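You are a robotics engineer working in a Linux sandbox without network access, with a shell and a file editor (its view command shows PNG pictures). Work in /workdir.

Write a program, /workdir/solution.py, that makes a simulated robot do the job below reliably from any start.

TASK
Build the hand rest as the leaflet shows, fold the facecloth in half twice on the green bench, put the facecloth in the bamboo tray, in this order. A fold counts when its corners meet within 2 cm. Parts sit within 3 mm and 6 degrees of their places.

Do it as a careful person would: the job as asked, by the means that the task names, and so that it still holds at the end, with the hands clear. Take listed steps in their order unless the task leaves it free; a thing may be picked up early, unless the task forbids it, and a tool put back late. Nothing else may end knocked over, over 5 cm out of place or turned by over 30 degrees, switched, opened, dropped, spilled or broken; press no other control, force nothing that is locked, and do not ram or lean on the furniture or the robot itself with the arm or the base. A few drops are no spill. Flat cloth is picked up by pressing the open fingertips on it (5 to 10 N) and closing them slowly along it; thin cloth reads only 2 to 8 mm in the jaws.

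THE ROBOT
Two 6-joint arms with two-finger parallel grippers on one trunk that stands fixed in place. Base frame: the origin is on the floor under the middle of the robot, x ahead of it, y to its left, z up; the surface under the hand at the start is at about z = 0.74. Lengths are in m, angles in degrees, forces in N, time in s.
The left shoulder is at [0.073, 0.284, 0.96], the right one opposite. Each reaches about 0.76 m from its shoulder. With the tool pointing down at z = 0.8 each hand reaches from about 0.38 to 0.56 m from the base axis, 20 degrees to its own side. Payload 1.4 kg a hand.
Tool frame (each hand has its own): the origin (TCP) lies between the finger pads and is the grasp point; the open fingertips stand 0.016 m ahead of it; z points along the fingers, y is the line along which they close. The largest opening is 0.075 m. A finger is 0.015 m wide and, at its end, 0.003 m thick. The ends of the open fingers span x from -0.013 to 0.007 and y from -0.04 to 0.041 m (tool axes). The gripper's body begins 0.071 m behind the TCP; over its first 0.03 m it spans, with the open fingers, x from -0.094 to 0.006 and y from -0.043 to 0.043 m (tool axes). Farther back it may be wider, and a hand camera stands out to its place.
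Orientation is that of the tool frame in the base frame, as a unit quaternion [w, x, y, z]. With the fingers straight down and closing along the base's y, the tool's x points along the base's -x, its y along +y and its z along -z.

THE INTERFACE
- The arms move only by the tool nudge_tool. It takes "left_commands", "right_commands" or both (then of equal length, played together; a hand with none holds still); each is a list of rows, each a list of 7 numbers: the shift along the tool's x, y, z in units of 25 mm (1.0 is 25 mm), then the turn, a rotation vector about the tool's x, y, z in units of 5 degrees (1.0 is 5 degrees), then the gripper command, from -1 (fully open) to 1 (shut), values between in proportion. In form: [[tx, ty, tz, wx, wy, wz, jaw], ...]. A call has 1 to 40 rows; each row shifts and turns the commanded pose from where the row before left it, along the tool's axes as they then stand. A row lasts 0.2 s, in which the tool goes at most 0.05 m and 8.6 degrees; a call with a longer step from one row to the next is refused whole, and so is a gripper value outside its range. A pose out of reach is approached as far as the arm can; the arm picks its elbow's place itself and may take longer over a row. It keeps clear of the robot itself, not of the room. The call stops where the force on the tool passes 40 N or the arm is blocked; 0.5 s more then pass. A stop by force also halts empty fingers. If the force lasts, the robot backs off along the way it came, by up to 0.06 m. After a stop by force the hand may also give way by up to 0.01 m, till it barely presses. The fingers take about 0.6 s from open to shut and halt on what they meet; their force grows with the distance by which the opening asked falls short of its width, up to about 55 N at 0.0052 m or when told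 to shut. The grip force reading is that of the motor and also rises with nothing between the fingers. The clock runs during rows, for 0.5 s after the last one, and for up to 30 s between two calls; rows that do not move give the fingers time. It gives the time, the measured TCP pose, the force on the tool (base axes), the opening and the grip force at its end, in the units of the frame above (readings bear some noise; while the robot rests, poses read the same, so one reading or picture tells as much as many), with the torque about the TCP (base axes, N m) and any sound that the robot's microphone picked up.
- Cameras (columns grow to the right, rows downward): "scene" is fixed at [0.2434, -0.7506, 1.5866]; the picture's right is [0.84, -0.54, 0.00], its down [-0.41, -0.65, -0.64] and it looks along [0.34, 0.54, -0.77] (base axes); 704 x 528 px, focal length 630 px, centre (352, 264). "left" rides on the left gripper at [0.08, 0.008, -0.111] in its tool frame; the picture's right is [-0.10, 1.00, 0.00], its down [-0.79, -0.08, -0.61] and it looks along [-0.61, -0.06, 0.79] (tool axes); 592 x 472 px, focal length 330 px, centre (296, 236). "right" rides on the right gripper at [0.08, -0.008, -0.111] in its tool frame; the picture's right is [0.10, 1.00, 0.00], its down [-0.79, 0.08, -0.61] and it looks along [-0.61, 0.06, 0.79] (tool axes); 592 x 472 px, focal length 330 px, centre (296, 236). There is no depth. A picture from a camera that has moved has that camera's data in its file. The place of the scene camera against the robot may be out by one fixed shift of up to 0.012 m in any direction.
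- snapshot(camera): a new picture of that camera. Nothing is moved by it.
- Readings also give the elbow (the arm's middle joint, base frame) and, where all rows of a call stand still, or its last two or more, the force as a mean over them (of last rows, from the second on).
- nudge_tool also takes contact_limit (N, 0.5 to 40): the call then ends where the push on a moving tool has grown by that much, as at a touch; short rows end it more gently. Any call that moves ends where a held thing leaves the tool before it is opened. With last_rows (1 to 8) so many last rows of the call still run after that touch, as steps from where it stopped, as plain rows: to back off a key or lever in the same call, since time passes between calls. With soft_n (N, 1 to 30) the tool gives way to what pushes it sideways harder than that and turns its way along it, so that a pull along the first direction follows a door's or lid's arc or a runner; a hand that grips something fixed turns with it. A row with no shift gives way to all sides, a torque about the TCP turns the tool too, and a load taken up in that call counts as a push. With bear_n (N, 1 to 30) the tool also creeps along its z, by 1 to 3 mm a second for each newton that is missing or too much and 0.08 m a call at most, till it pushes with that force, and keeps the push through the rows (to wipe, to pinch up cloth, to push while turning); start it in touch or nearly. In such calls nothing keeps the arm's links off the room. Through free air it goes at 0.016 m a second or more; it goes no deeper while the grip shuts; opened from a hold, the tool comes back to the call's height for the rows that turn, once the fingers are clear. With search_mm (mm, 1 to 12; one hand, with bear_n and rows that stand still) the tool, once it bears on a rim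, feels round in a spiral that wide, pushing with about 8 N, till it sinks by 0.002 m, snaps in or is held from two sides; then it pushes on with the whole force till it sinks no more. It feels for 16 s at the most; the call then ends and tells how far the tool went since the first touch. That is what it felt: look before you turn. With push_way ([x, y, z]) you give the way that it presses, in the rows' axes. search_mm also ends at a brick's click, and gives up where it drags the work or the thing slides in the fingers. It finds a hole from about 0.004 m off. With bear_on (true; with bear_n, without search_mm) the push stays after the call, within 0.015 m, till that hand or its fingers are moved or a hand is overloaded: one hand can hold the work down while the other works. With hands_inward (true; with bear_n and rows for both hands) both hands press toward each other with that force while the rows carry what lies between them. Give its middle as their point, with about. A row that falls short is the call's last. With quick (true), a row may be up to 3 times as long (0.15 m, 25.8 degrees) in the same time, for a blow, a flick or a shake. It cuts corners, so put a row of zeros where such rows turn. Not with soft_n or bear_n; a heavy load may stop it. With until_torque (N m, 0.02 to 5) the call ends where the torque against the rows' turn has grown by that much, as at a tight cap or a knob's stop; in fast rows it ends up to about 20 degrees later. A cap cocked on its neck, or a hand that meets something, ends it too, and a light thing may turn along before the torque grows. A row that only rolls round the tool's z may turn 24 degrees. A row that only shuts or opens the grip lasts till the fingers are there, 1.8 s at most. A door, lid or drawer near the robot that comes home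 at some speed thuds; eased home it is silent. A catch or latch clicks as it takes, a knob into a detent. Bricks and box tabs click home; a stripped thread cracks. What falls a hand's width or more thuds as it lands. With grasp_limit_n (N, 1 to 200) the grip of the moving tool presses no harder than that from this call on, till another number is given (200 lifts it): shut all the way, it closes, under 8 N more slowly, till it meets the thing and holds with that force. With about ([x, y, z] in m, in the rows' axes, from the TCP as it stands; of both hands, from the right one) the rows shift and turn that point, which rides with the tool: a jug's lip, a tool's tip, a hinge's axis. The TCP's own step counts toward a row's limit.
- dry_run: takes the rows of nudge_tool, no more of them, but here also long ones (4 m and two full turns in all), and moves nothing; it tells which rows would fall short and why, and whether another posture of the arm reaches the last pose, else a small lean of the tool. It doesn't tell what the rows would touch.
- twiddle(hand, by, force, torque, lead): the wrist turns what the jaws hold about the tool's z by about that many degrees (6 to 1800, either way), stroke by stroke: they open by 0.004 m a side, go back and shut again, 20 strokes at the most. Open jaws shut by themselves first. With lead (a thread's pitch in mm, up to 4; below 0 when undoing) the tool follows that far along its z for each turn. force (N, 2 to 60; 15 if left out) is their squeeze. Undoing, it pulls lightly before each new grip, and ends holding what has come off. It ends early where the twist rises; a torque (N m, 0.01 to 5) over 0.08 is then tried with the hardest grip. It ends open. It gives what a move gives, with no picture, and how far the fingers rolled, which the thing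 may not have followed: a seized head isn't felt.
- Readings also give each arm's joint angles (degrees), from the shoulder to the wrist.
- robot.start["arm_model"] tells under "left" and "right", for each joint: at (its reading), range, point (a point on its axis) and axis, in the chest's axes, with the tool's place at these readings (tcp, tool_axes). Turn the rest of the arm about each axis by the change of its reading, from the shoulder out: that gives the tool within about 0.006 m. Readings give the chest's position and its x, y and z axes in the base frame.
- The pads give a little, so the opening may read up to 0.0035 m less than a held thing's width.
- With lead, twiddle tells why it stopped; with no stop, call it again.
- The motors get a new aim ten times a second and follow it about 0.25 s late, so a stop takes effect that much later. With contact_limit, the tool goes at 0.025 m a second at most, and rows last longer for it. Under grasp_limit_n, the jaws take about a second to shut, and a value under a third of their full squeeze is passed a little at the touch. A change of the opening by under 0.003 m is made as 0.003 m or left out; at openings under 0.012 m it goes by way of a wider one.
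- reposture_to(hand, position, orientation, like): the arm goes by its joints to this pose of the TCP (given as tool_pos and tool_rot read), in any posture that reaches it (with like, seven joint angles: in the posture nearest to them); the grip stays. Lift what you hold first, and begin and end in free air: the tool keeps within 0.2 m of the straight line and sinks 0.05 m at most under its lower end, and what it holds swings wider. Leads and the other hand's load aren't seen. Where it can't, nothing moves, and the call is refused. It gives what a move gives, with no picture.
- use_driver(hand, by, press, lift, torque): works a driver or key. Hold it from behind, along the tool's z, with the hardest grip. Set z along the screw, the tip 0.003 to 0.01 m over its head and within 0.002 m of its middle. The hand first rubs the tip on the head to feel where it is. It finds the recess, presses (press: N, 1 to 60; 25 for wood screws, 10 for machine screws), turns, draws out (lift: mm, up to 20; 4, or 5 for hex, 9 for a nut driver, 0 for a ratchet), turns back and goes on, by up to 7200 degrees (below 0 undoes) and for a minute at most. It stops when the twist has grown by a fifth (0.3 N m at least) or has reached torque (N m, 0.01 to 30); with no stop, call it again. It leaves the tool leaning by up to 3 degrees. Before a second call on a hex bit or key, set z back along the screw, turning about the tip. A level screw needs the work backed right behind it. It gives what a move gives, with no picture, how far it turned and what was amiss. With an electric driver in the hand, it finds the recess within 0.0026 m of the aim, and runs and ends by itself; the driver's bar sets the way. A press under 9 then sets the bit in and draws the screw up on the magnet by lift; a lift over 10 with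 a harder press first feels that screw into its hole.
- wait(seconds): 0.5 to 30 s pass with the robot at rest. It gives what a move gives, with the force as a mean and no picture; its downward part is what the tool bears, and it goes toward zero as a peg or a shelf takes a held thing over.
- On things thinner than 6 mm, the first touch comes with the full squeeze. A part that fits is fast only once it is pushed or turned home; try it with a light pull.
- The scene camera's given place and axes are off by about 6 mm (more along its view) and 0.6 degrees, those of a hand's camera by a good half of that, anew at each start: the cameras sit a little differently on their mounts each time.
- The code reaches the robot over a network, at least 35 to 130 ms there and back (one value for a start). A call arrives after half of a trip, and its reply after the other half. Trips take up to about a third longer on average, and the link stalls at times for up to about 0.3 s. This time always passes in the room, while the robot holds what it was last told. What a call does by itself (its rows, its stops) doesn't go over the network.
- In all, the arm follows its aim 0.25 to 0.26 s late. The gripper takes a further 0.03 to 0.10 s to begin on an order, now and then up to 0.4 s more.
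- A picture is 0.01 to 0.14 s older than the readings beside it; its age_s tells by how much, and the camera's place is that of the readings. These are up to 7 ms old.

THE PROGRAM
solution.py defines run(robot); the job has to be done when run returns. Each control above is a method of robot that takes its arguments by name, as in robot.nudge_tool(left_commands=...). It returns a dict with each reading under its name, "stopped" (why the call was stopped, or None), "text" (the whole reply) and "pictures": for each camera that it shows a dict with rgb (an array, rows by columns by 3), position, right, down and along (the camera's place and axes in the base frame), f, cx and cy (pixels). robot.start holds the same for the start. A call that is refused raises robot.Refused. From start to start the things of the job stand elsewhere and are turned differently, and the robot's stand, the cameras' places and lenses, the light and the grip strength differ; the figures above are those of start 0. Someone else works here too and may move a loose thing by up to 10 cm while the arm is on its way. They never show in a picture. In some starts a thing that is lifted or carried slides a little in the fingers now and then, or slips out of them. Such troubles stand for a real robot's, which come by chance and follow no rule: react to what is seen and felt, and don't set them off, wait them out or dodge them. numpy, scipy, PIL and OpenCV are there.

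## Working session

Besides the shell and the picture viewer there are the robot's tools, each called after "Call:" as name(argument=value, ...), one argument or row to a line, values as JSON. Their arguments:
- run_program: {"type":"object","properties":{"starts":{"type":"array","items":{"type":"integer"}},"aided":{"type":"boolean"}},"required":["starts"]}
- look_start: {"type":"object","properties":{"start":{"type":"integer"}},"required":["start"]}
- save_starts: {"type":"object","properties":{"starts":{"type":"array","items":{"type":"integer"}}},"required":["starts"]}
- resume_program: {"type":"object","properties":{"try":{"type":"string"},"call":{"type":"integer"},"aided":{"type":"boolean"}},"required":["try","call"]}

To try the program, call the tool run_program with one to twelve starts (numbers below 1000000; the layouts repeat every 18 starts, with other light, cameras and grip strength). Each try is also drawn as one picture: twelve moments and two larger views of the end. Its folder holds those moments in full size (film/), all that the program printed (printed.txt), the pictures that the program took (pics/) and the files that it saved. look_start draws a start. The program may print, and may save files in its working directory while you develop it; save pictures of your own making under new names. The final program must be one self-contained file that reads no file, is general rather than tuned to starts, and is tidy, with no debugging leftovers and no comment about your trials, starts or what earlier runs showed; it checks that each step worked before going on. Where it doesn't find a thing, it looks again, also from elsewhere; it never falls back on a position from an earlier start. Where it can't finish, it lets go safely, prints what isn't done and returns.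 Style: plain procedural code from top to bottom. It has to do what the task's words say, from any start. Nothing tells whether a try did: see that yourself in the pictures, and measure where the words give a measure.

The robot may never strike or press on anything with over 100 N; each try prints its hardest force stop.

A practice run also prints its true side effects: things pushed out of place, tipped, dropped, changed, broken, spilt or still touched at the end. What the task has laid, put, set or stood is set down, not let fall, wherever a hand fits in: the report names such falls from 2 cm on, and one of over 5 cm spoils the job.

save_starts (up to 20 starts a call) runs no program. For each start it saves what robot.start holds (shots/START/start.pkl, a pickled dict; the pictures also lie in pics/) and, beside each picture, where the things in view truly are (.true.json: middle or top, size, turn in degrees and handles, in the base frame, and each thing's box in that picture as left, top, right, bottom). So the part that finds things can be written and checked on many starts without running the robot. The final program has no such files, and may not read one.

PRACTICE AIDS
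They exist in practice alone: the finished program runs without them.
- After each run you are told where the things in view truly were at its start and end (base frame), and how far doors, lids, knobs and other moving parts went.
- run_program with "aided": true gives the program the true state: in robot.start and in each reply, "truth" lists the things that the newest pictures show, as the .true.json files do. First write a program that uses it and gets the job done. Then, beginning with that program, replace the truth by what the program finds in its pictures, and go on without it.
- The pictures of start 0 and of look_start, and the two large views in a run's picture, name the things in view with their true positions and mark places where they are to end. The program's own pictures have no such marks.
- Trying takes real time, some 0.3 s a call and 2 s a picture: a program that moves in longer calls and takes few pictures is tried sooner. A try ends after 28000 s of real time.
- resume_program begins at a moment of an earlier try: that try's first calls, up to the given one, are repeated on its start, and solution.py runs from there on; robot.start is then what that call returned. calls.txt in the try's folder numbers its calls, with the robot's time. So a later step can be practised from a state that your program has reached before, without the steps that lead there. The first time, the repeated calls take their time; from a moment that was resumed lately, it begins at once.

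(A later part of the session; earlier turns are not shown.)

Call:
run_program(
  starts=[72,74,75,77,78,79,80,81,82,84,85,86],
  aided=true,
)

```text
start 72: the program ran to its end; ended at 436 s after 227 calls; force stops 1, the hardest at 40 N; side effects: none; picture: runs/037_start72/film.png
truly, at the start (base frame, m): walnut bridge middle [0.446, -0.419, 0.756], turned 155.0 degrees; brass leg middle [0.553, -0.315, 0.782], turned -26.0 degrees; brass leg middle [0.472, -0.275, 0.782], turned -26.0 degrees; wrist cushion middle [0.531, -0.375, 0.759], turned 152.0 degrees; wrist cushion middle [0.429, -0.325, 0.759], turned 156.0 degrees; facecloth middle [0.479, 0.192, 0.755], its own corners [[0.428, 0.248, 0.743], [0.363, 0.136, 0.752], [0.596, 0.139, 0.743], [0.561, 0.337, 0.746]], 48% lying open; green bench top [0.577, -0.053, 0.74], turned -90.0 degrees; bamboo tray top [0.471, -0.369, 0.747], turned 154.0 degrees; bamboo tray middle [0.457, -0.397, 0.751], turned 154.0 degrees
truly, at the end (base frame, m): walnut bridge middle [0.446, -0.419, 0.756], turned 155.0 degrees; brass leg middle [0.553, -0.315, 0.782], turned -26.0 degrees; brass leg middle [0.472, -0.275, 0.782], turned -26.0 degrees; wrist cushion middle [0.531, -0.375, 0.759], turned 152.0 degrees; wrist cushion middle [0.429, -0.325, 0.759], turned 156.0 degrees; facecloth middle [0.509, 0.049, 0.753], its own corners [[0.579, -0.005, 0.748], [0.596, -0.017, 0.758], [0.586, -0.02, 0.761], [0.565, -0.014, 0.743]], 29% lying open; green bench top [0.577, -0.053, 0.74], turned -90.0 degrees; bamboo tray top [0.471, -0.369, 0.747], turned 154.0 degrees; bamboo tray middle [0.457, -0.397, 0.751], turned 154.0 degrees

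start 74: the program ran to its end; ended at 414 s after 201 calls; force stops 0; side effects: none; picture: runs/037_start74/film.png
truly, at the start (base frame, m): walnut bridge middle [0.461, -0.262, 0.756], turned 87.0 degrees; brass leg middle [0.598, -0.322, 0.782], turned -94.0 degrees; brass leg middle [0.605, -0.232, 0.782], turned -94.0 degrees; wrist cushion middle [0.534, -0.324, 0.759], turned 84.0 degrees; wrist cushion middle [0.542, -0.211, 0.759], turned 88.0 degrees; facecloth middle [0.556, 0.329, 0.754], its own corners [[0.496, 0.405, 0.743], [0.434, 0.289, 0.753], [0.672, 0.252, 0.743], [0.67, 0.454, 0.746]], 51% lying open; green bench top [0.627, 0.097, 0.74], turned -90.0 degrees; bamboo tray top [0.517, -0.266, 0.747], turned 86.0 degrees; bamboo tray middle [0.486, -0.264, 0.751], turned 86.0 degrees
truly, at the end (base frame, m): walnut bridge middle [0.461, -0.262, 0.756], turned 87.0 degrees; brass leg middle [0.598, -0.322, 0.782], turned -94.0 degrees; brass leg middle [0.605, -0.232, 0.782], turned -94.0 degrees; wrist cushion middle [0.534, -0.324, 0.759], turned 84.0 degrees; wrist cushion middle [0.542, -0.211, 0.759], turned 88.0 degrees; facecloth middle [0.495, 0.094, 0.752], its own corners [[0.565, -0.008, 0.745], [0.574, 0.041, 0.754], [0.527, 0.035, 0.768], [0.569, 0.029, 0.743]], 33% lying open; green bench top [0.627, 0.097, 0.74], turned -90.0 degrees; bamboo tray top [0.517, -0.266, 0.747], turned 86.0 degrees; bamboo tray middle [0.486, -0.264, 0.751], turned 86.0 degrees

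start 75: the program ran to its end; ended at 394 s after 205 calls; force stops 1, the hardest at 40 N; side effects: none; picture: runs/037_start75/film.png
truly, at the start (base frame, m): walnut bridge middle [0.46, -0.278, 0.756], turned 173.0 degrees; brass leg middle [0.528, -0.144, 0.782], turned -8.0 degrees; brass leg middle [0.439, -0.132, 0.782], turned -8.0 degrees; wrist cushion middle [0.526, -0.209, 0.759], turned 170.0 degrees; wrist cushion middle [0.413, -0.194, 0.759], turned 174.0 degrees; facecloth middle [0.455, 0.152, 0.756], its own corners [[0.399, 0.205, 0.743], [0.347, 0.086, 0.753], [0.584, 0.103, 0.743], [0.496, 0.302, 0.746]], 45% lying open; green bench top [0.527, -0.003, 0.74], turned -90.0 degrees; bamboo tray top [0.467, -0.222, 0.747], turned 172.0 degrees; bamboo tray middle [0.463, -0.252, 0.751], turned 172.0 degrees; hand rest leaflet middle [0.73, -0.192, 0.873], turned -91.0 degrees
truly, at the end (base frame, m): walnut bridge middle [0.46, -0.278, 0.756], turned 173.0 degrees; brass leg middle [0.528, -0.144, 0.782], turned -8.0 degrees; brass leg middle [0.439, -0.132, 0.782], turned -8.0 degrees; wrist cushion middle [0.526, -0.209, 0.759], turned 170.0 degrees; wrist cushion middle [0.413, -0.194, 0.759], turned 174.0 degrees; facecloth middle [0.501, 0.046, 0.753], its own corners [[0.576, -0.015, 0.747], [0.58, -0.024, 0.759], [0.575, -0.018, 0.763], [0.559, -0.022, 0.743]], 27% lying open; green bench top [0.527, -0.003, 0.74], turned -90.0 degrees; bamboo tray top [0.467, -0.222, 0.747], turned 172.0 degrees; bamboo tray middle [0.463, -0.252, 0.751], turned 172.0 degrees

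start 77: the program ran to its end; ended at 413 s after 229 calls; force stops 0; side effects: none; picture: runs/037_start77/film.png
truly, at the start (base frame, m): walnut bridge middle [0.429, -0.225, 0.756], turned -25.0 degrees; brass leg middle [0.322, -0.329, 0.782], turned 154.0 degrees; brass leg middle [0.403, -0.369, 0.782], turned 154.0 degrees; wrist cushion middle [0.344, -0.269, 0.759], turned -28.0 degrees; wrist cushion middle [0.446, -0.319, 0.759], turned -24.0 degrees; facecloth middle [0.455, 0.301, 0.755], its own corners [[0.412, 0.362, 0.743], [0.335, 0.263, 0.753], [0.56, 0.239, 0.743], [0.562, 0.43, 0.746]], 49% lying open; green bench top [0.577, 0.097, 0.74], turned -90.0 degrees; bamboo tray top [0.404, -0.275, 0.747], turned -26.0 degrees; bamboo tray middle [0.417, -0.247, 0.751], turned -26.0 degrees
truly, at the end (base frame, m): walnut bridge middle [0.429, -0.225, 0.756], turned -25.0 degrees; brass leg middle [0.322, -0.329, 0.782], turned 154.0 degrees; brass leg middle [0.403, -0.369, 0.782], turned 154.0 degrees; wrist cushion middle [0.344, -0.269, 0.759], turned -28.0 degrees; wrist cushion middle [0.446, -0.319, 0.759], turned -24.0 degrees; facecloth middle [0.446, 0.249, 0.751], its own corners [[0.532, 0.192, 0.748], [0.533, 0.203, 0.765], [0.517, 0.201, 0.763], [0.521, 0.186, 0.743]], 28% lying open; bamboo tray top [0.404, -0.275, 0.747], turned -26.0 degrees; bamboo tray middle [0.417, -0.247, 0.751], turned -26.0 degrees

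start 78: the program ran to its end; ended at 373 s after 193 calls; force stops 1, the hardest at 40 N; side effects: none; picture: runs/037_start78/film.png
truly, at the start (base frame, m): walnut bridge middle [0.391, -0.43, 0.756], turned 73.0 degrees; brass leg middle [0.51, -0.521, 0.782], turned -108.0 degrees; brass leg middle [0.537, -0.435, 0.782], turned -108.0 degrees; wrist cushion middle [0.447, -0.508, 0.759], turned 70.0 degrees; wrist cushion middle [0.481, -0.399, 0.759], turned 74.0 degrees; facecloth middle [0.457, 0.2, 0.755], its own corners [[0.395, 0.234, 0.743], [0.362, 0.113, 0.755], [0.58, 0.188, 0.743], [0.479, 0.362, 0.746]], 48% lying open; green bench top [0.527, -0.053, 0.74], turned -90.0 degrees; bamboo tray top [0.444, -0.447, 0.747], turned 72.0 degrees; bamboo tray middle [0.415, -0.438, 0.751], turned 72.0 degrees
truly, at the end (base frame, m): walnut bridge middle [0.391, -0.43, 0.756], turned 73.0 degrees; brass leg middle [0.51, -0.521, 0.782], turned -108.0 degrees; brass leg middle [0.537, -0.435, 0.782], turned -108.0 degrees; wrist cushion middle [0.447, -0.508, 0.759], turned 70.0 degrees; wrist cushion middle [0.481, -0.399, 0.759], turned 74.0 degrees; facecloth middle [0.472, 0.15, 0.752], its own corners [[0.537, 0.089, 0.747], [0.57, 0.082, 0.743], [0.522, 0.091, 0.763], [0.531, 0.086, 0.743]], 30% lying open; green bench top [0.527, -0.053, 0.74], turned -90.0 degrees; bamboo tray top [0.444, -0.447, 0.747], turned 72.0 degrees; bamboo tray middle [0.415, -0.438, 0.751], turned 72.0 degrees

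start 79: the program ran to its end; ended at 638 s after 335 calls; force stops 0; side effects: none; picture: runs/037_start79/film.png
truly, at the start (base frame, m): walnut bridge middle [0.403, -0.263, 0.756], turned -132.0 degrees; brass leg middle [0.334, -0.13, 0.782], turned 47.0 degrees; brass leg middle [0.273, -0.196, 0.782], turned 47.0 degrees; wrist cushion middle [0.386, -0.169, 0.759], turned -135.0 degrees; wrist cushion middle [0.308, -0.252, 0.759], turned -131.0 degrees; facecloth middle [0.491, 0.147, 0.755], its own corners [[0.393, 0.201, 0.743], [0.39, 0.068, 0.754], [0.618, 0.127, 0.743], [0.521, 0.304, 0.745]], 50% lying open; green bench top [0.527, -0.053, 0.74], turned -90.0 degrees; bamboo tray top [0.362, -0.225, 0.747], turned -133.0 degrees; bamboo tray middle [0.384, -0.246, 0.751], turned -133.0 degrees
truly, at the end (base frame, m): walnut bridge middle [0.403, -0.263, 0.756], turned -132.0 degrees; brass leg middle [0.334, -0.13, 0.782], turned 47.0 degrees; brass leg middle [0.273, -0.196, 0.782], turned 47.0 degrees; wrist cushion middle [0.386, -0.169, 0.759], turned -135.0 degrees; wrist cushion middle [0.308, -0.252, 0.759], turned -131.0 degrees; facecloth middle [0.463, 0.129, 0.754], its own corners [[0.519, 0.056, 0.76], [0.52, 0.036, 0.743], [0.516, 0.067, 0.745], [0.488, 0.043, 0.747]], 28% lying open; green bench top [0.527, -0.053, 0.74], turned -90.0 degrees; bamboo tray middle [0.384, -0.246, 0.751], turned -133.0 degrees

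start 80: the program ran to its end; ended at 359 s after 190 calls; force stops 0; side effects: none; picture: runs/037_start80/film.png
truly, at the start (base frame, m): walnut bridge middle [0.418, -0.187, 0.756], turned -96.0 degrees; brass leg middle [0.284, -0.12, 0.782], turned 83.0 degrees; brass leg middle [0.273, -0.209, 0.782], turned 83.0 degrees; wrist cushion middle [0.348, -0.121, 0.759], turned -99.0 degrees; wrist cushion middle [0.334, -0.234, 0.759], turned -95.0 degrees; facecloth middle [0.488, 0.209, 0.756], its own corners [[0.442, 0.292, 0.743], [0.362, 0.186, 0.757], [0.592, 0.112, 0.743], [0.598, 0.328, 0.746]], 47% lying open; green bench top [0.577, 0.047, 0.74], turned -90.0 degrees; bamboo tray top [0.362, -0.18, 0.747], turned -97.0 degrees; bamboo tray middle [0.393, -0.184, 0.751], turned -97.0 degrees
truly, at the end (base frame, m): walnut bridge middle [0.418, -0.187, 0.756], turned -96.0 degrees; brass leg middle [0.284, -0.12, 0.782], turned 83.0 degrees; brass leg middle [0.273, -0.209, 0.782], turned 83.0 degrees; wrist cushion middle [0.348, -0.121, 0.759], turned -99.0 degrees; wrist cushion middle [0.334, -0.234, 0.759], turned -95.0 degrees; facecloth middle [0.469, 0.156, 0.753], its own corners [[0.533, 0.088, 0.748], [0.559, 0.089, 0.75], [0.537, 0.097, 0.768], [0.525, 0.088, 0.743]], 28% lying open; green bench top [0.577, 0.047, 0.74], turned -90.0 degrees; bamboo tray top [0.362, -0.18, 0.747], turned -97.0 degrees; bamboo tray middle [0.393, -0.184, 0.751], turned -97.0 degrees

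start 81: the program ran to its end; ended at 325 s after 176 calls; force stops 0; side effects: none; picture: runs/037_start81/film.png
truly, at the start (base frame, m): walnut bridge middle [0.426, -0.334, 0.756], turned -162.0 degrees; brass leg middle [0.431, -0.185, 0.782], turned 17.0 degrees; brass leg middle [0.345, -0.212, 0.782], turned 17.0 degrees; wrist cushion middle [0.457, -0.244, 0.759], turned -165.0 degrees; wrist cushion middle [0.348, -0.278, 0.759], turned -161.0 degrees; facecloth middle [0.443, 0.219, 0.755], its own corners [[0.371, 0.255, 0.743], [0.347, 0.139, 0.753], [0.578, 0.213, 0.743], [0.466, 0.386, 0.745]], 47% lying open; green bench top [0.527, -0.003, 0.74], turned -90.0 degrees; bamboo tray top [0.409, -0.281, 0.747], turned -163.0 degrees; bamboo tray middle [0.418, -0.31, 0.751], turned -163.0 degrees; hand rest leaflet middle [0.736, -0.192, 0.873], turned -89.0 degrees
truly, at the end (base frame, m): walnut bridge middle [0.426, -0.334, 0.756], turned -162.0 degrees; brass leg middle [0.431, -0.185, 0.782], turned 17.0 degrees; brass leg middle [0.345, -0.212, 0.782], turned 17.0 degrees; wrist cushion middle [0.457, -0.244, 0.759], turned -165.0 degrees; wrist cushion middle [0.348, -0.278, 0.759], turned -161.0 degrees; facecloth middle [0.503, 0.054, 0.751], its own corners [[0.58, 0.014, 0.761], [0.602, 0.005, 0.75], [0.595, 0.022, 0.748], [0.59, 0.018, 0.743]], 29% lying open; green bench top [0.527, -0.003, 0.74], turned -90.0 degrees; bamboo tray top [0.409, -0.281, 0.747], turned -163.0 degrees; bamboo tray middle [0.418, -0.31, 0.751], turned -163.0 degrees

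start 82: the program ran to its end; ended at 446 s after 241 calls; force stops 0; side effects: none; picture: runs/037_start82/film.png
truly, at the start (base frame, m): walnut bridge middle [0.435, -0.245, 0.756], turned 166.0 degrees; brass leg middle [0.521, -0.122, 0.782], turned -15.0 degrees; brass leg middle [0.434, -0.098, 0.782], turned -15.0 degrees; wrist cushion middle [0.511, -0.186, 0.759], turned 163.0 degrees; wrist cushion middle [0.401, -0.156, 0.759], turned 167.0 degrees; facecloth middle [0.57, 0.23, 0.756], its own corners [[0.535, 0.302, 0.743], [0.443, 0.211, 0.754], [0.668, 0.152, 0.743], [0.678, 0.354, 0.745]], 48% lying open; green bench top [0.627, -0.003, 0.74], turned -90.0 degrees; bamboo tray top [0.45, -0.191, 0.747], turned 165.0 degrees; bamboo tray middle [0.442, -0.221, 0.751], turned 165.0 degrees
truly, at the end (base frame, m): walnut bridge middle [0.435, -0.245, 0.756], turned 166.0 degrees; brass leg middle [0.521, -0.122, 0.782], turned -15.0 degrees; brass leg middle [0.434, -0.098, 0.782], turned -15.0 degrees; wrist cushion middle [0.511, -0.186, 0.759], turned 163.0 degrees; wrist cushion middle [0.401, -0.156, 0.759], turned 167.0 degrees; facecloth middle [0.51, 0.101, 0.752], its own corners [[0.576, 0.046, 0.746], [0.61, 0.043, 0.743], [0.591, 0.044, 0.757], [0.565, 0.035, 0.745]], 30% lying open; green bench top [0.627, -0.003, 0.74], turned -90.0 degrees; bamboo tray top [0.45, -0.191, 0.747], turned 165.0 degrees; bamboo tray middle [0.442, -0.221, 0.751], turned 165.0 degrees

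start 84: the program ran to its end; ended at 378 s after 199 calls; force stops 0; side effects: none; picture: runs/037_start84/film.png
truly, at the start (base frame, m): walnut bridge middle [0.535, -0.262, 0.756], turned 2.0 degrees; brass leg middle [0.486, -0.403, 0.782], turned -179.0 degrees; brass leg middle [0.576, -0.402, 0.782], turned -179.0 degrees; wrist cushion middle [0.478, -0.339, 0.759], turned -1.0 degrees; wrist cushion middle [0.592, -0.338, 0.759], turned 3.0 degrees; facecloth middle [0.592, 0.169, 0.756], its own corners [[0.55, 0.234, 0.743], [0.471, 0.131, 0.751], [0.702, 0.104, 0.743], [0.695, 0.296, 0.746]], 48% lying open; green bench top [0.628, -0.003, 0.74], turned -90.0 degrees; bamboo tray top [0.535, -0.318, 0.747], turned 1.0 degrees; bamboo tray middle [0.535, -0.287, 0.751], turned 1.0 degrees
truly, at the end (base frame, m): walnut bridge middle [0.535, -0.262, 0.756], turned 2.0 degrees; brass leg middle [0.486, -0.403, 0.782], turned -179.0 degrees; brass leg middle [0.576, -0.402, 0.782], turned -179.0 degrees; wrist cushion middle [0.478, -0.339, 0.759], turned -1.0 degrees; wrist cushion middle [0.592, -0.338, 0.759], turned 3.0 degrees; facecloth middle [0.433, 0.071, 0.752], its own corners [[0.515, 0.014, 0.749], [0.514, 0.006, 0.759], [0.503, 0.01, 0.762], [0.499, 0.008, 0.743]], 28% lying open; green bench top [0.628, -0.003, 0.74], turned -90.0 degrees; bamboo tray top [0.535, -0.318, 0.747], turned 1.0 degrees; bamboo tray middle [0.535, -0.287, 0.751], turned 1.0 degrees

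start 85: the program ran to its end; ended at 365 s after 195 calls; force stops 0; side effects: none; picture: runs/037_start85/film.png
truly, at the start (base frame, m): walnut bridge middle [0.369, -0.414, 0.756], turned -75.0 degrees; brass leg middle [0.221, -0.399, 0.782], turned 104.0 degrees; brass leg middle [0.242, -0.486, 0.782], turned 104.0 degrees; wrist cushion middle [0.281, -0.377, 0.759], turned -78.0 degrees; wrist cushion middle [0.308, -0.487, 0.759], turned -74.0 degrees; facecloth middle [0.428, 0.211, 0.756], its own corners [[0.361, 0.252, 0.743], [0.33, 0.128, 0.755], [0.55, 0.196, 0.743], [0.456, 0.372, 0.746]], 48% lying open; green bench top [0.527, -0.003, 0.74], turned -90.0 degrees; bamboo tray top [0.315, -0.427, 0.747], turned -76.0 degrees; bamboo tray middle [0.345, -0.42, 0.751], turned -76.0 degrees
truly, at the end (base frame, m): walnut bridge middle [0.369, -0.414, 0.756], turned -75.0 degrees; brass leg middle [0.221, -0.399, 0.782], turned 104.0 degrees; brass leg middle [0.242, -0.486, 0.782], turned 104.0 degrees; wrist cushion middle [0.281, -0.377, 0.759], turned -78.0 degrees; wrist cushion middle [0.308, -0.487, 0.759], turned -74.0 degrees; facecloth middle [0.498, 0.059, 0.751], its own corners [[0.571, -0.006, 0.75], [0.573, -0.01, 0.758], [0.552, -0.009, 0.761], [0.567, -0.008, 0.744]], 28% lying open; green bench top [0.527, -0.003, 0.74], turned -90.0 degrees; bamboo tray top [0.315, -0.427, 0.747], turned -76.0 degrees; bamboo tray middle [0.345, -0.42, 0.751], turned -76.0 degrees

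start 86: the program ran to its end; ended at 328 s after 181 calls; force stops 0; side effects: none; picture: runs/037_start86/film.png
truly, at the start (base frame, m): walnut bridge middle [0.494, -0.233, 0.756], turned 174.0 degrees; brass leg middle [0.559, -0.098, 0.782], turned -7.0 degrees; brass leg middle [0.47, -0.088, 0.782], turned -7.0 degrees; wrist cushion middle [0.559, -0.163, 0.759], turned 171.0 degrees; wrist cushion middle [0.446, -0.15, 0.759], turned 175.0 degrees; facecloth middle [0.527, 0.176, 0.755], its own corners [[0.461, 0.195, 0.743], [0.442, 0.087, 0.752], [0.649, 0.195, 0.743], [0.52, 0.343, 0.745]], 48% lying open; green bench top [0.627, -0.003, 0.74], turned -90.0 degrees; bamboo tray top [0.5, -0.177, 0.747], turned 173.0 degrees; bamboo tray middle [0.497, -0.208, 0.751], turned 173.0 degrees
truly, at the end (base frame, m): walnut bridge middle [0.494, -0.233, 0.756], turned 174.0 degrees; brass leg middle [0.559, -0.098, 0.782], turned -7.0 degrees; brass leg middle [0.493, -0.123, 0.759], turned 39.0 degrees; wrist cushion middle [0.561, -0.164, 0.759], turned 171.0 degrees; wrist cushion middle [0.446, -0.15, 0.759], turned 175.0 degrees; facecloth middle [0.543, 0.039, 0.752], its own corners [[0.631, -0.03, 0.745], [0.613, -0.02, 0.759], [0.612, 0.01, 0.743], [0.628, -0.015, 0.746]], 29% lying open; green bench top [0.627, -0.003, 0.74], turned -90.0 degrees; bamboo tray top [0.5, -0.177, 0.747], turned 173.0 degrees; bamboo tray middle [0.497, -0.208, 0.751], turned 173.0 degrees
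```

```bash
cd /workdir; python3 exp/k58.py 037; grep -h GROUP runs/037_*/log.txt | awk '{printf $NF}'; echo; python3 exp/k60.py 037
```

```text
037 72   fold1 F  15,  5 N  19, -6 | fold2 d  14,  8 inner-Ftop  16,-12 outer-Flow  20, -6 inner-outer  10,  2 sides 21 all 31
037 74   fold1 F   2,-38 N  12, -2 | fold2 d  -5,-36 inner-Ftop  11, 48 outer-Flow -41,  8 inner-outer  47,  3 sides 49 all 57
037 75   fold1 F  17,  6 N  17, -7 | fold2 d  17,  7 inner-Ftop   4, -9 outer-Flow  16,  4 inner-outer   5, -6 sides 18 all 21
037 77   fold1 F  12,  4 N  20, -9 | fold2 d  11,  5 inner-Ftop   1, 10 outer-Flow  -3, 15 inner-outer  16,  1 sides 16 all 20
037 78   fold1 F   9,  1 N  11,-16 | fold2 d   6,  2 inner-Ftop  32, -7 outer-Flow  -8,  5 inner-outer  47,-10 sides 48 all 48
037 79   fold1 F  23, 27 N  30,-21 | fold2 d  24, 27 inner-Ftop   7,-30 outer-Flow  29, 16 inner-outer   3,-19 sides 36 all 36
037 80   fold1 F   8, -1 N  14,-17 | fold2 d   7,  0 inner-Ftop  25,  3 outer-Flow  11, 10 inner-outer  22, -5 sides 26 all 34
037 81   fold1 F   9,  2 N  11,-12 | fold2 d   5,  3 inner-Ftop   4,-17 outer-Flow -10, -2 inner-outer  20,-11 sides 23 all 23
037 82   fold1 F  18,  9 N  20, -9 | fold2 d  11, 10 inner-Ftop  33, -4 outer-Flow  26,  8 inner-outer  18, -1 sides 34 all 45
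037 84   fold1 F  18,  3 N  17,-13 | fold2 d  16,  6 inner-Ftop  -1, -8 outer-Flow   4,  2 inner-outer  11, -4 sides 17 all 17
037 85   fold1 F   4,  1 N   7, -3 | fold2 d   4,  1 inner-Ftop   1, -4 outer-Flow -15,  0 inner-outer  20, -2 sides 21 all 21
037 86   fold1 F   7,-28 N  15,-17 | fold2 d  14,-25 inner-Ftop   2,-15 outer-Flow   0,-30 inner-outer  17,-10 sides 30 all 44
BABABAAAABAB
037 72 N 19  -6 pin out  13 -25   0 in   9 -33   8|ove out   9 -27  -1 in  20 -37   6 F   9 -38 z 18|end out  30 -45 in  40 -42 F   9 -38
037 74 N 12  -2 pin out  -8 -26  -3 in  -9 -18  13|end out 150 -53 in 197 -49 F 192 -61
037 75 N 17  -7 pin out  -4 -24   6 in  -1 -39   5|ove out  -5 -16   7 in   2 -28   3 F  -2 -27 z 20|end out  13 -24 in  18 -30 F  -2 -28
037 77 N 20  -9 pin out  -6 -24   1 in  -9 -27   2|ove out  -8 -15  -1 in -12 -21  -2 F  17 -37 z 21|end out  13 -23 in  29 -22 F  16 -38
037 78 N 11 -16 pin out   5 -14  -1 in   2 -36  20|ove out  -7 -24  -2 in   1 -41  14 F  13 -31 z 17|end out   3 -28 in  50 -38 F  11 -33
037 79 N 30 -21 pin out   3 -29   0 in   6 -52  17|ove out  -2 -24   0 in   9 -48  10 F -10 -53 z 16|end out  14 -35 in  18 -55 F -14 -52
037 80 N 14 -17 pin out   3 -29   1 in   0 -44  22|ove out   0 -27   0 in   0 -47  16 F   6 -43 z 22|end out  25 -40 in  48 -45 F  14 -50
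037 81 N 11 -12 pin out   5 -39   0 in   8 -46  13|ove out   3 -33   0 in  13 -41  10 F  31 -21 z 18|end out  27 -21 in  47 -33 F  37 -19
037 82 N 20  -9 pin out  -1 -21   6 in   0 -28  13|ove out  -4 -17   2 in  -4 -26   8 F   0 -36 z 18|end out  24 -28 in  43 -30 F  -1 -36
037 84 N 17 -13 pin out -14 -26   6 in -16 -39  17|ove out -16 -19   7 in -15 -34  15 F  -4 -33 z 19|end out   0 -31 in  11 -35 F  -3 -33
037 85 N  7  -3 pin out  18 -20   1 in  15 -24   6|ove out   9 -20   8 in  10 -25  15 F  38 -33 z 20|end out  24 -32 in  45 -34 F  39 -32
037 86 N 15 -17 pin out   8 -19   1 in   5 -40  12|ove out   6 -18   0 in  12 -39   4 F  19   5 z 18|end out  20 -24 in  37 -35 F  20   5
```

```bash
cd /workdir && for d in runs/037_*; do echo "-- ${d##*start} $(grep -h 'drag' $d/log.txt | cut -c16-120 | sed 's/np.float64//g' | cut -c1-60)"; grep -h "crease\|cut short\|FAILED" $d/log.txt | cut -c11-100 | sed 's/crease //; s/ 0\.00[0-9]*//g' | tr '\n' '|'; echo; done
```

```text
-- 72  0.06 0.248 [28.7 74.9  0. ] [39, 27] inset [31.5] ((0.03498
 cut short: stopped in row 2 (right hand): the force on the tool passed its limit at 40 N | z 71 far 105/5 rear 96/-1 D 195 side 27/3| z 67 far 43/5 rear 127/2 D 159 side 28/3| z 64 far 35/5 rear 130/0 D 153 side 31/2|
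-- 74  0.09 0.211 [ 7.2 89.6  0. ] [36, 25] inset [31.7] ((0.02860
 cut short: ['the arm is stretched; short by m and 0.0 degrees']| z 54 far 145/-2 rear 53/-3 D 197 None|
-- 75  0.075 0.266 [-0.7 72.9  0. ] [36, 29] inset [31.5] ((0.0295
 cut short: stopped in row 2 (right hand): the force on the tool passed its limit at 40 N | z 68 far 89/0 rear 95/-2 D 177 None| z 66 far 54/1 rear 114/-5 D 157 side 47/-2|
-- 77  0.135 0.187 [11.7 76.3  0. ] [36, 30] inset [36.6] ((0.0327
 z 69 far 102/-1 rear 76/3 D 175 None| z 66 far 70/0 rear 92/2 D 155 None|
-- 78  0.09 0.229 [-12.1  79.4   0. ] [36, 30] inset [26.7] ((0.02
 cut short: stopped in row 2 (left hand): the force on the tool passed its limit at 40 N (| z 76 far 83/-2 rear 110/-3 D 186 side 25/-5| z 62 far 37/-5 rear 138/-5 D 160 side 26/-5| z 63 far 27/-2 rear 152/-8 D 161 side 26/-5| z 67 far 11/-5 rear 157/-10 D 150 side 26/-5|
-- 79  0.075 0.245 [ 8.8 73.6  0. ] [36, 27] inset [36.6] ((0.0332
 cut short: ['the arm would meet the other arm; short by m and 2.0 degrees']| z 73 far 84/1 rear 98/-4 D 177 side 26/1| z 67 far 50/1 rear 108/-6 D 150 side 40/0| z 36 far 34/1 rear 132/11 D 147 side 40/-3|
-- 80  0.105 0.207 [ 7.1 78.   0. ] [36, 29] inset [32.7] ((0.0294
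 cut short: ["the arm can't take that pose from this posture; short by 0.02 m and 1.0 degr| z 67 far 112/2 rear 80/2 D 189 side 31/1| z 65 far 59/2 rear 111/2 D 161 side 34/0| z 64 far 46/2 rear 119/0 D 154 side 34/0|
-- 81  0.06 0.245 [-5.4 78.   0. ] [37, 22] inset [14.3] ((0.02005
 z 71 far 92/0 rear 80/6 D 170 side 15/8| z 66 far 72/1 rear 90/5 D 159 side 15/8| z 65 far 64/1 rear 95/4 D 154 side 15/9| z 37 far 47/3 rear 114/6 D 149 side 21/8|
-- 82  0.09 0.232 [14. 74.  0.] [36, 29] inset [34.4] ((0.03439519
 z 74 far 99/3 rear 85/2 D 180 None| z 65 far 62/4 rear 104/0 D 160 side 40/0| z 60 far 56/3 rear 118/0 D 163 side 34/0| z 67 far 37/4 rear 122/-3 D 149 side 33/0|
-- 84  0.15 0.163 [ 3.1 78.2  0. ] [37, 28] inset [30.5] ((0.03186
 z 71 far 106/2 rear 81/2 D 183 side 36/2| z 66 far 62/3 rear 103/2 D 157 side 34/2| z 35 far 39/4 rear 128/1 D 148 side 34/2|
-- 85  0.075 0.24 [17.3 77.9  0. ] [35, 31] inset [33.4] ((0.03062
 z 71 far 94/2 rear 81/1 D 170 side 41/-3| z 65 far 69/2 rear 89/-1 D 152 side 30/2| z 36 far 51/3 rear 109/-3 D 144 side 38/2|
-- 86  0.09 0.221 [-1.  79.9  0. ] [39, 22] inset [22.3] ((0.02057
 z 73 far 109/6 rear 74/2 D 182 side 37/1| z 66 far 68/2 rear 102/-5 D 166 side 24/1| z 63 far 48/4 rear 113/2 D 154 side 22/2| z 36 far 33/4 rear 128/6 D 146 side 3/-19|
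```

```bash
cd /workdir; ls; wc -l src/*; cat build.sh; cat src/z_dev.py; cat src/k_job.py
```

```text
build.sh
dev.py
exp
pics
runs
shots
snaps.py
solution.py
src
src_v15
src_v17
src_v18
src_v19
src_v20
src_v21
src_v22
start0
   247 src/a_base.py
   217 src/b_edges.py
    51 src/c_things.py
   124 src/d_calib.py
   177 src/e_find.py
   145 src/f_reach.py
   336 src/g_build.py
   144 src/h_cloth.py
   424 src/i_handle.py
   221 src/i_then_fold.py
    58 src/j_stow.py
    89 src/k_job.py
   115 src/z_dev.py
  2348 total
#!/bin/bash
# usage: build.sh exp/file.py  -> solution.py = library + dev helpers + experiment
cd /workdir
cat src/[a-y]_*.py src/z_dev.py "$1" > solution.py && python3 -c "import ast;ast.parse(open('solution.py').read())"
python3 exp/undefined.py solution.py


# ---------------------------------------------------------------- dev only
import pickle, time, os
np.set_printoptions(precision=4, suppress=True, linewidth=200)
NAME = {'leg': 'brass leg', 'bridge': 'walnut bridge', 'cushion': 'wrist cushion'}

def truth(name, key='centre'):
    return [t for t in S.get('truth') or [] if t['name'] == NAME.get(name, name) and key in t]

def tframe(t): return frame(turn(UP, t['yaw']), t['centre'])

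def log(*a):
    with open('log.txt', 'a') as f: print(f"[{S['now']['t']:6.1f}]", *a, file=f)

def slim(r): return {k: v for k, v in r.items() if k not in ('pictures', 'truth', 'arm_model')}

class Spy:
    def __init__(self, robot):
        self.r = robot; self.Refused = robot.Refused; self.start = robot.start; self.n = 0
        if 'arm_model' not in self.start:
            self.start = dict(self.start, arm_model=pickle.load(open('/workdir/shots/0/start.pkl', 'rb'))['arm_model'])
    def snapshot(self, camera):
        r = self.r.snapshot(camera=camera); self.n += 1
        if 'truth' in r: S['truth'] = r['truth']
        import inspect as _inspect
        tag = S.pop('tag', None) or [f.function for f in _inspect.stack(0)[1:] if f.function not in ('look', 'snap', '<listcomp>', '<dictcomp>')][0]
        keep = {k: S[k] for k in S if k not in ('robot', 'now', 'truth', 'arm', 'views')}
        p = dict(r['pictures'][camera]); p['rgb'] = np.asarray(p['rgb'], np.uint8)
        pickle.dump(dict(pic=p, cam=camera, tag=tag, truth=r.get('truth'), now=slim(S['now']), S=keep), open(f'snap_{self.n:03d}_{camera}_{tag}.pkl', 'wb'))
        return r
    def __getattr__(self, name):
        def call(**kw):
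            r = getattr(self.r, name)(**kw)
            with open('calls.pkl', 'ab') as f: pickle.dump(dict(name=name, kw=kw, reply=slim(r), aim=dict(S['aim'])), f)
            return r
        return call

def snap(cam, tag=''):
    S['tag'] = tag
    return S['robot'].snapshot(camera=cam)['pictures'][cam]

def dev_begin(robot):
    spy = Spy(robot); begin(spy); S['truth'] = robot.start.get('truth')

def show(tag, hand):
    r = S['now']
    D = inverse(S['aim'][hand]) @ pose(hand)
    log(f"{tag:10s} {hand[0]} p={here(hand)[:3,3] if 'x' in S else pose(hand)[:3,3]} err={((pose(hand)[:3,3]-S['aim'][hand][:3,3])*1000).round(1)} rot={np.degrees(rotvec(D[:3,:3])).round(1)} F={r[hand+'_contact_force']} open={r[hand+'_opening']} ff={r[hand+'_finger_force']} stop={r['stopped']}")

def mm(x): return (np.array(x) * [1000, 1000, 1000, 57.3, 57.3, 57.3][:len(x)]).round(1)

def in_tray(kind):
    t = truth('bamboo tray')
    if not t: return []
    T = tframe(t[0])
    return [(mm(apply(inverse(T), p['centre'])).tolist(), round(wrap(p['yaw'] - t[0]['yaw'], 180)), p.get('tilt')) for p in truth(kind)]

def off_truth(kind, T):
    t = truth('bamboo tray')
    if not t or not truth(kind): return ''
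    mine = apply(inverse(tray()), T[:3, 3])
    return 'err ' + str(mm(min((mine - apply(inverse(tframe(t[0])), p['centre']) for p in truth(kind)), key=np.linalg.norm)))

def cloth():
    t = truth('facecloth')
    return t[0] if t else None

def cshow(tag, cam='scene'):
    if not S.get('truth'): return
    snap(cam, tag); c = cloth()
    if c:
        C = np.array(c['own_corners'])
        log('TRUTH', tag, 'open', c.get('lies_open'), 'top', c.get('top_z'), (C * 1000).round().astype(int).tolist(), 'sides', (np.linalg.norm(C - np.roll(C, -1, 0), axis=1) * 1000).round().astype(int).tolist(), {k: v for k, v in c.items() if k not in ('name', 'box', 'corners', 'centre', 'top_z', 'own_corners', 'lies_open')} or '')
    return c

def prepare(robot):
    dev_begin(robot); start_filter(S['robot'].start)
    S.update(loose=[], glimpsed=[], mistaken=[], built={}, bamboo={}, bench=0, cloth=None, pulls=0)
    view = find_tray(S['robot'].start); note_parts(view); first = view['hand']
    note_bench(chart(view))
    park(first)
    meet_tray(other(first))
    return first

def log_cut(reply):
    import re
    why = re.findall(r'\(row \d+: ([^)]*)\)', reply['text'])[:1] or str(reply['stopped'])[:90]
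    if 'force on the tool changed' not in str(why) and S.get('cut') != str(why)[:25] + str(int(reply['t'] / 8)):
        S['cut'] = str(why)[:25] + str(int(reply['t'] / 8)); log('  cut short:', why)

def revive(robot, folder, t=None):
    import glob
    dev_begin(robot)
    rs = [pickle.load(open(f, 'rb')) for f in sorted(glob.glob('/workdir/runs/' + folder + '/snap_*'))]
    r = [r for r in rs if r['now']['t'] <= S['now']['t'] + 0.3][-1]
    S.update(r['S']); S['truth'] = r['truth']

def vlog(*a):
    if S.get('verbose'): log(*a)

def next_params():
    L = open('/workdir/exp/queue.txt').read().splitlines()
    open('/workdir/exp/queue.txt', 'w').write('\n'.join(L[1:]))
    P = eval('dict(' + L[0] + ')'); revive(P.pop('robot', None) or S['pending'], P['src']); log('PARAMS', L[0])
    return P

def box_log(c):
    log('BOX', mm(np.linalg.norm(box_of(c) - np.roll(box_of(c), 1, 0), axis=1)[:2]), round(c['area'], 4))

def dev_group():
    g = 'AB'[int(round(10 * (S['now']['left_joint angles'][0] + S['now']['right_joint angles'][1]))) % 2]
    log('GROUP', g)
    S['skip'] = True
    if g == 'B': ENDS.update(left=np.array([0.006, 0.018, 0.015]), right=np.array([0.033, 0.008, 0.015]))


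# ---------------------------------------------------------------- the job

def folds_in(cloth):
    """1 if the cloth lies as a neat strip, 2 if as a neat packet, else 0."""
    corners = box_of(cloth)
    short, long = np.sort(np.linalg.norm(corners[:2] - corners[1:3], axis=1))
    log('BOX', mm([short, long]), round(cloth['area'] / (short * long), 2))  #dev
    if 0.13 < short < 0.18 and cloth["area"] > 0.84 * short * long:
        return 2 if long < 0.19 else int(0.275 < long < 0.33)
    return 0


def in_well(cloth):
    return beyond(cloth["outline"], well(), WELL_SIZE).max() < 0.012


def fold_twice(cloth):
    """Spread the cloth and fold it, step by step as it is then seen to lie; gives the folded cloth."""
    folds = 0
    for _ in range(16):
        cshow('state')  #dev
        where = None if folds else spread_out(cloth)
        S['tries'] = S.get('tries', 0) + (where is None)  #dev
        if S['tries'] > 3 and S.get('hurry'): break  #dev
        if where is None:
            cloth = survey((second_fold if folds else first_fold)(cloth))
            cshow('folded')  #dev
            folds = folds_in(cloth)
            if not folds and S.get('hurry'): break  #dev
        else:
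            cloth = survey(where)
        if folds == 2:
            return cloth
    raise Unfinished("the folds did not come out right")


def put_in_tray(hand, cloth):
    for _ in range(4):
        park(other(hand))
        overview(hand)
        cloth = survey(stow(hand, cloth))
        cshow('stowed'); log('OUT', mm([beyond(cloth["outline"], well(), WELL_SIZE).max()]))  #dev
        if folds_in(cloth) != 2:
            raise Unfinished("the facecloth fell open")
        if in_well(cloth):
            return
    raise Unfinished("the facecloth does not lie in the well")


def clear_hands():
    """Set down whatever is held and take both hands out of the way."""
    set_down([hand for hand in HANDS if S["jaw"][hand] == 0 and 0.001 < opening(hand) < 0.015])
    for hand in HANDS:
        if S["jaw"][hand] == 0 and opening(hand) > 0.015:
            move(hand, shifted(S["aim"][hand], (BENCH_Z - tips(here(hand))[2]) * UP), speed=0.025, contact_limit=6)
            set_jaws(hand, min(opening(hand) + 0.014, MAX_OPENING), 3)
            rise(hand, 0.06)
        park(hand)


def run(robot):
    begin(robot)
    dev_begin(robot); S['hurry'] = True; dev_group()  #dev
    start_filter(robot.start)
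    S.update(loose=[], glimpsed=[], mistaken=[], built={}, bamboo={}, bench=0, cloth=None, pulls=0)
    to_do = ["build the hand rest", "fold the facecloth twice", "put the facecloth in the tray"]
    try:
        view = find_tray(robot.start)
        hand = view["hand"]
        note_parts(view)
        note_bench(chart(view))
        if S.get('skip'): park(hand); meet_tray(other(hand)); fold_twice(survey()); return  #dev
        build_hand_rest(hand)
        to_do.pop(0)
        park(hand)
        meet_tray(other(hand))
        cloth = fold_twice(survey())
        to_do.pop(0)
        put_in_tray(hand, cloth)
        to_do.pop(0)
    except (Unfinished, robot.Refused) as reason:
        print("Not done: %s (%s)." % (", ".join(to_do), reason))
        log('FAILED', reason)  #dev
    except Exception:  #dev
        import traceback; log('FAILED', traceback.format_exc()[-700:])  #dev
    clear_hands()
    cshow('end')  #dev
```

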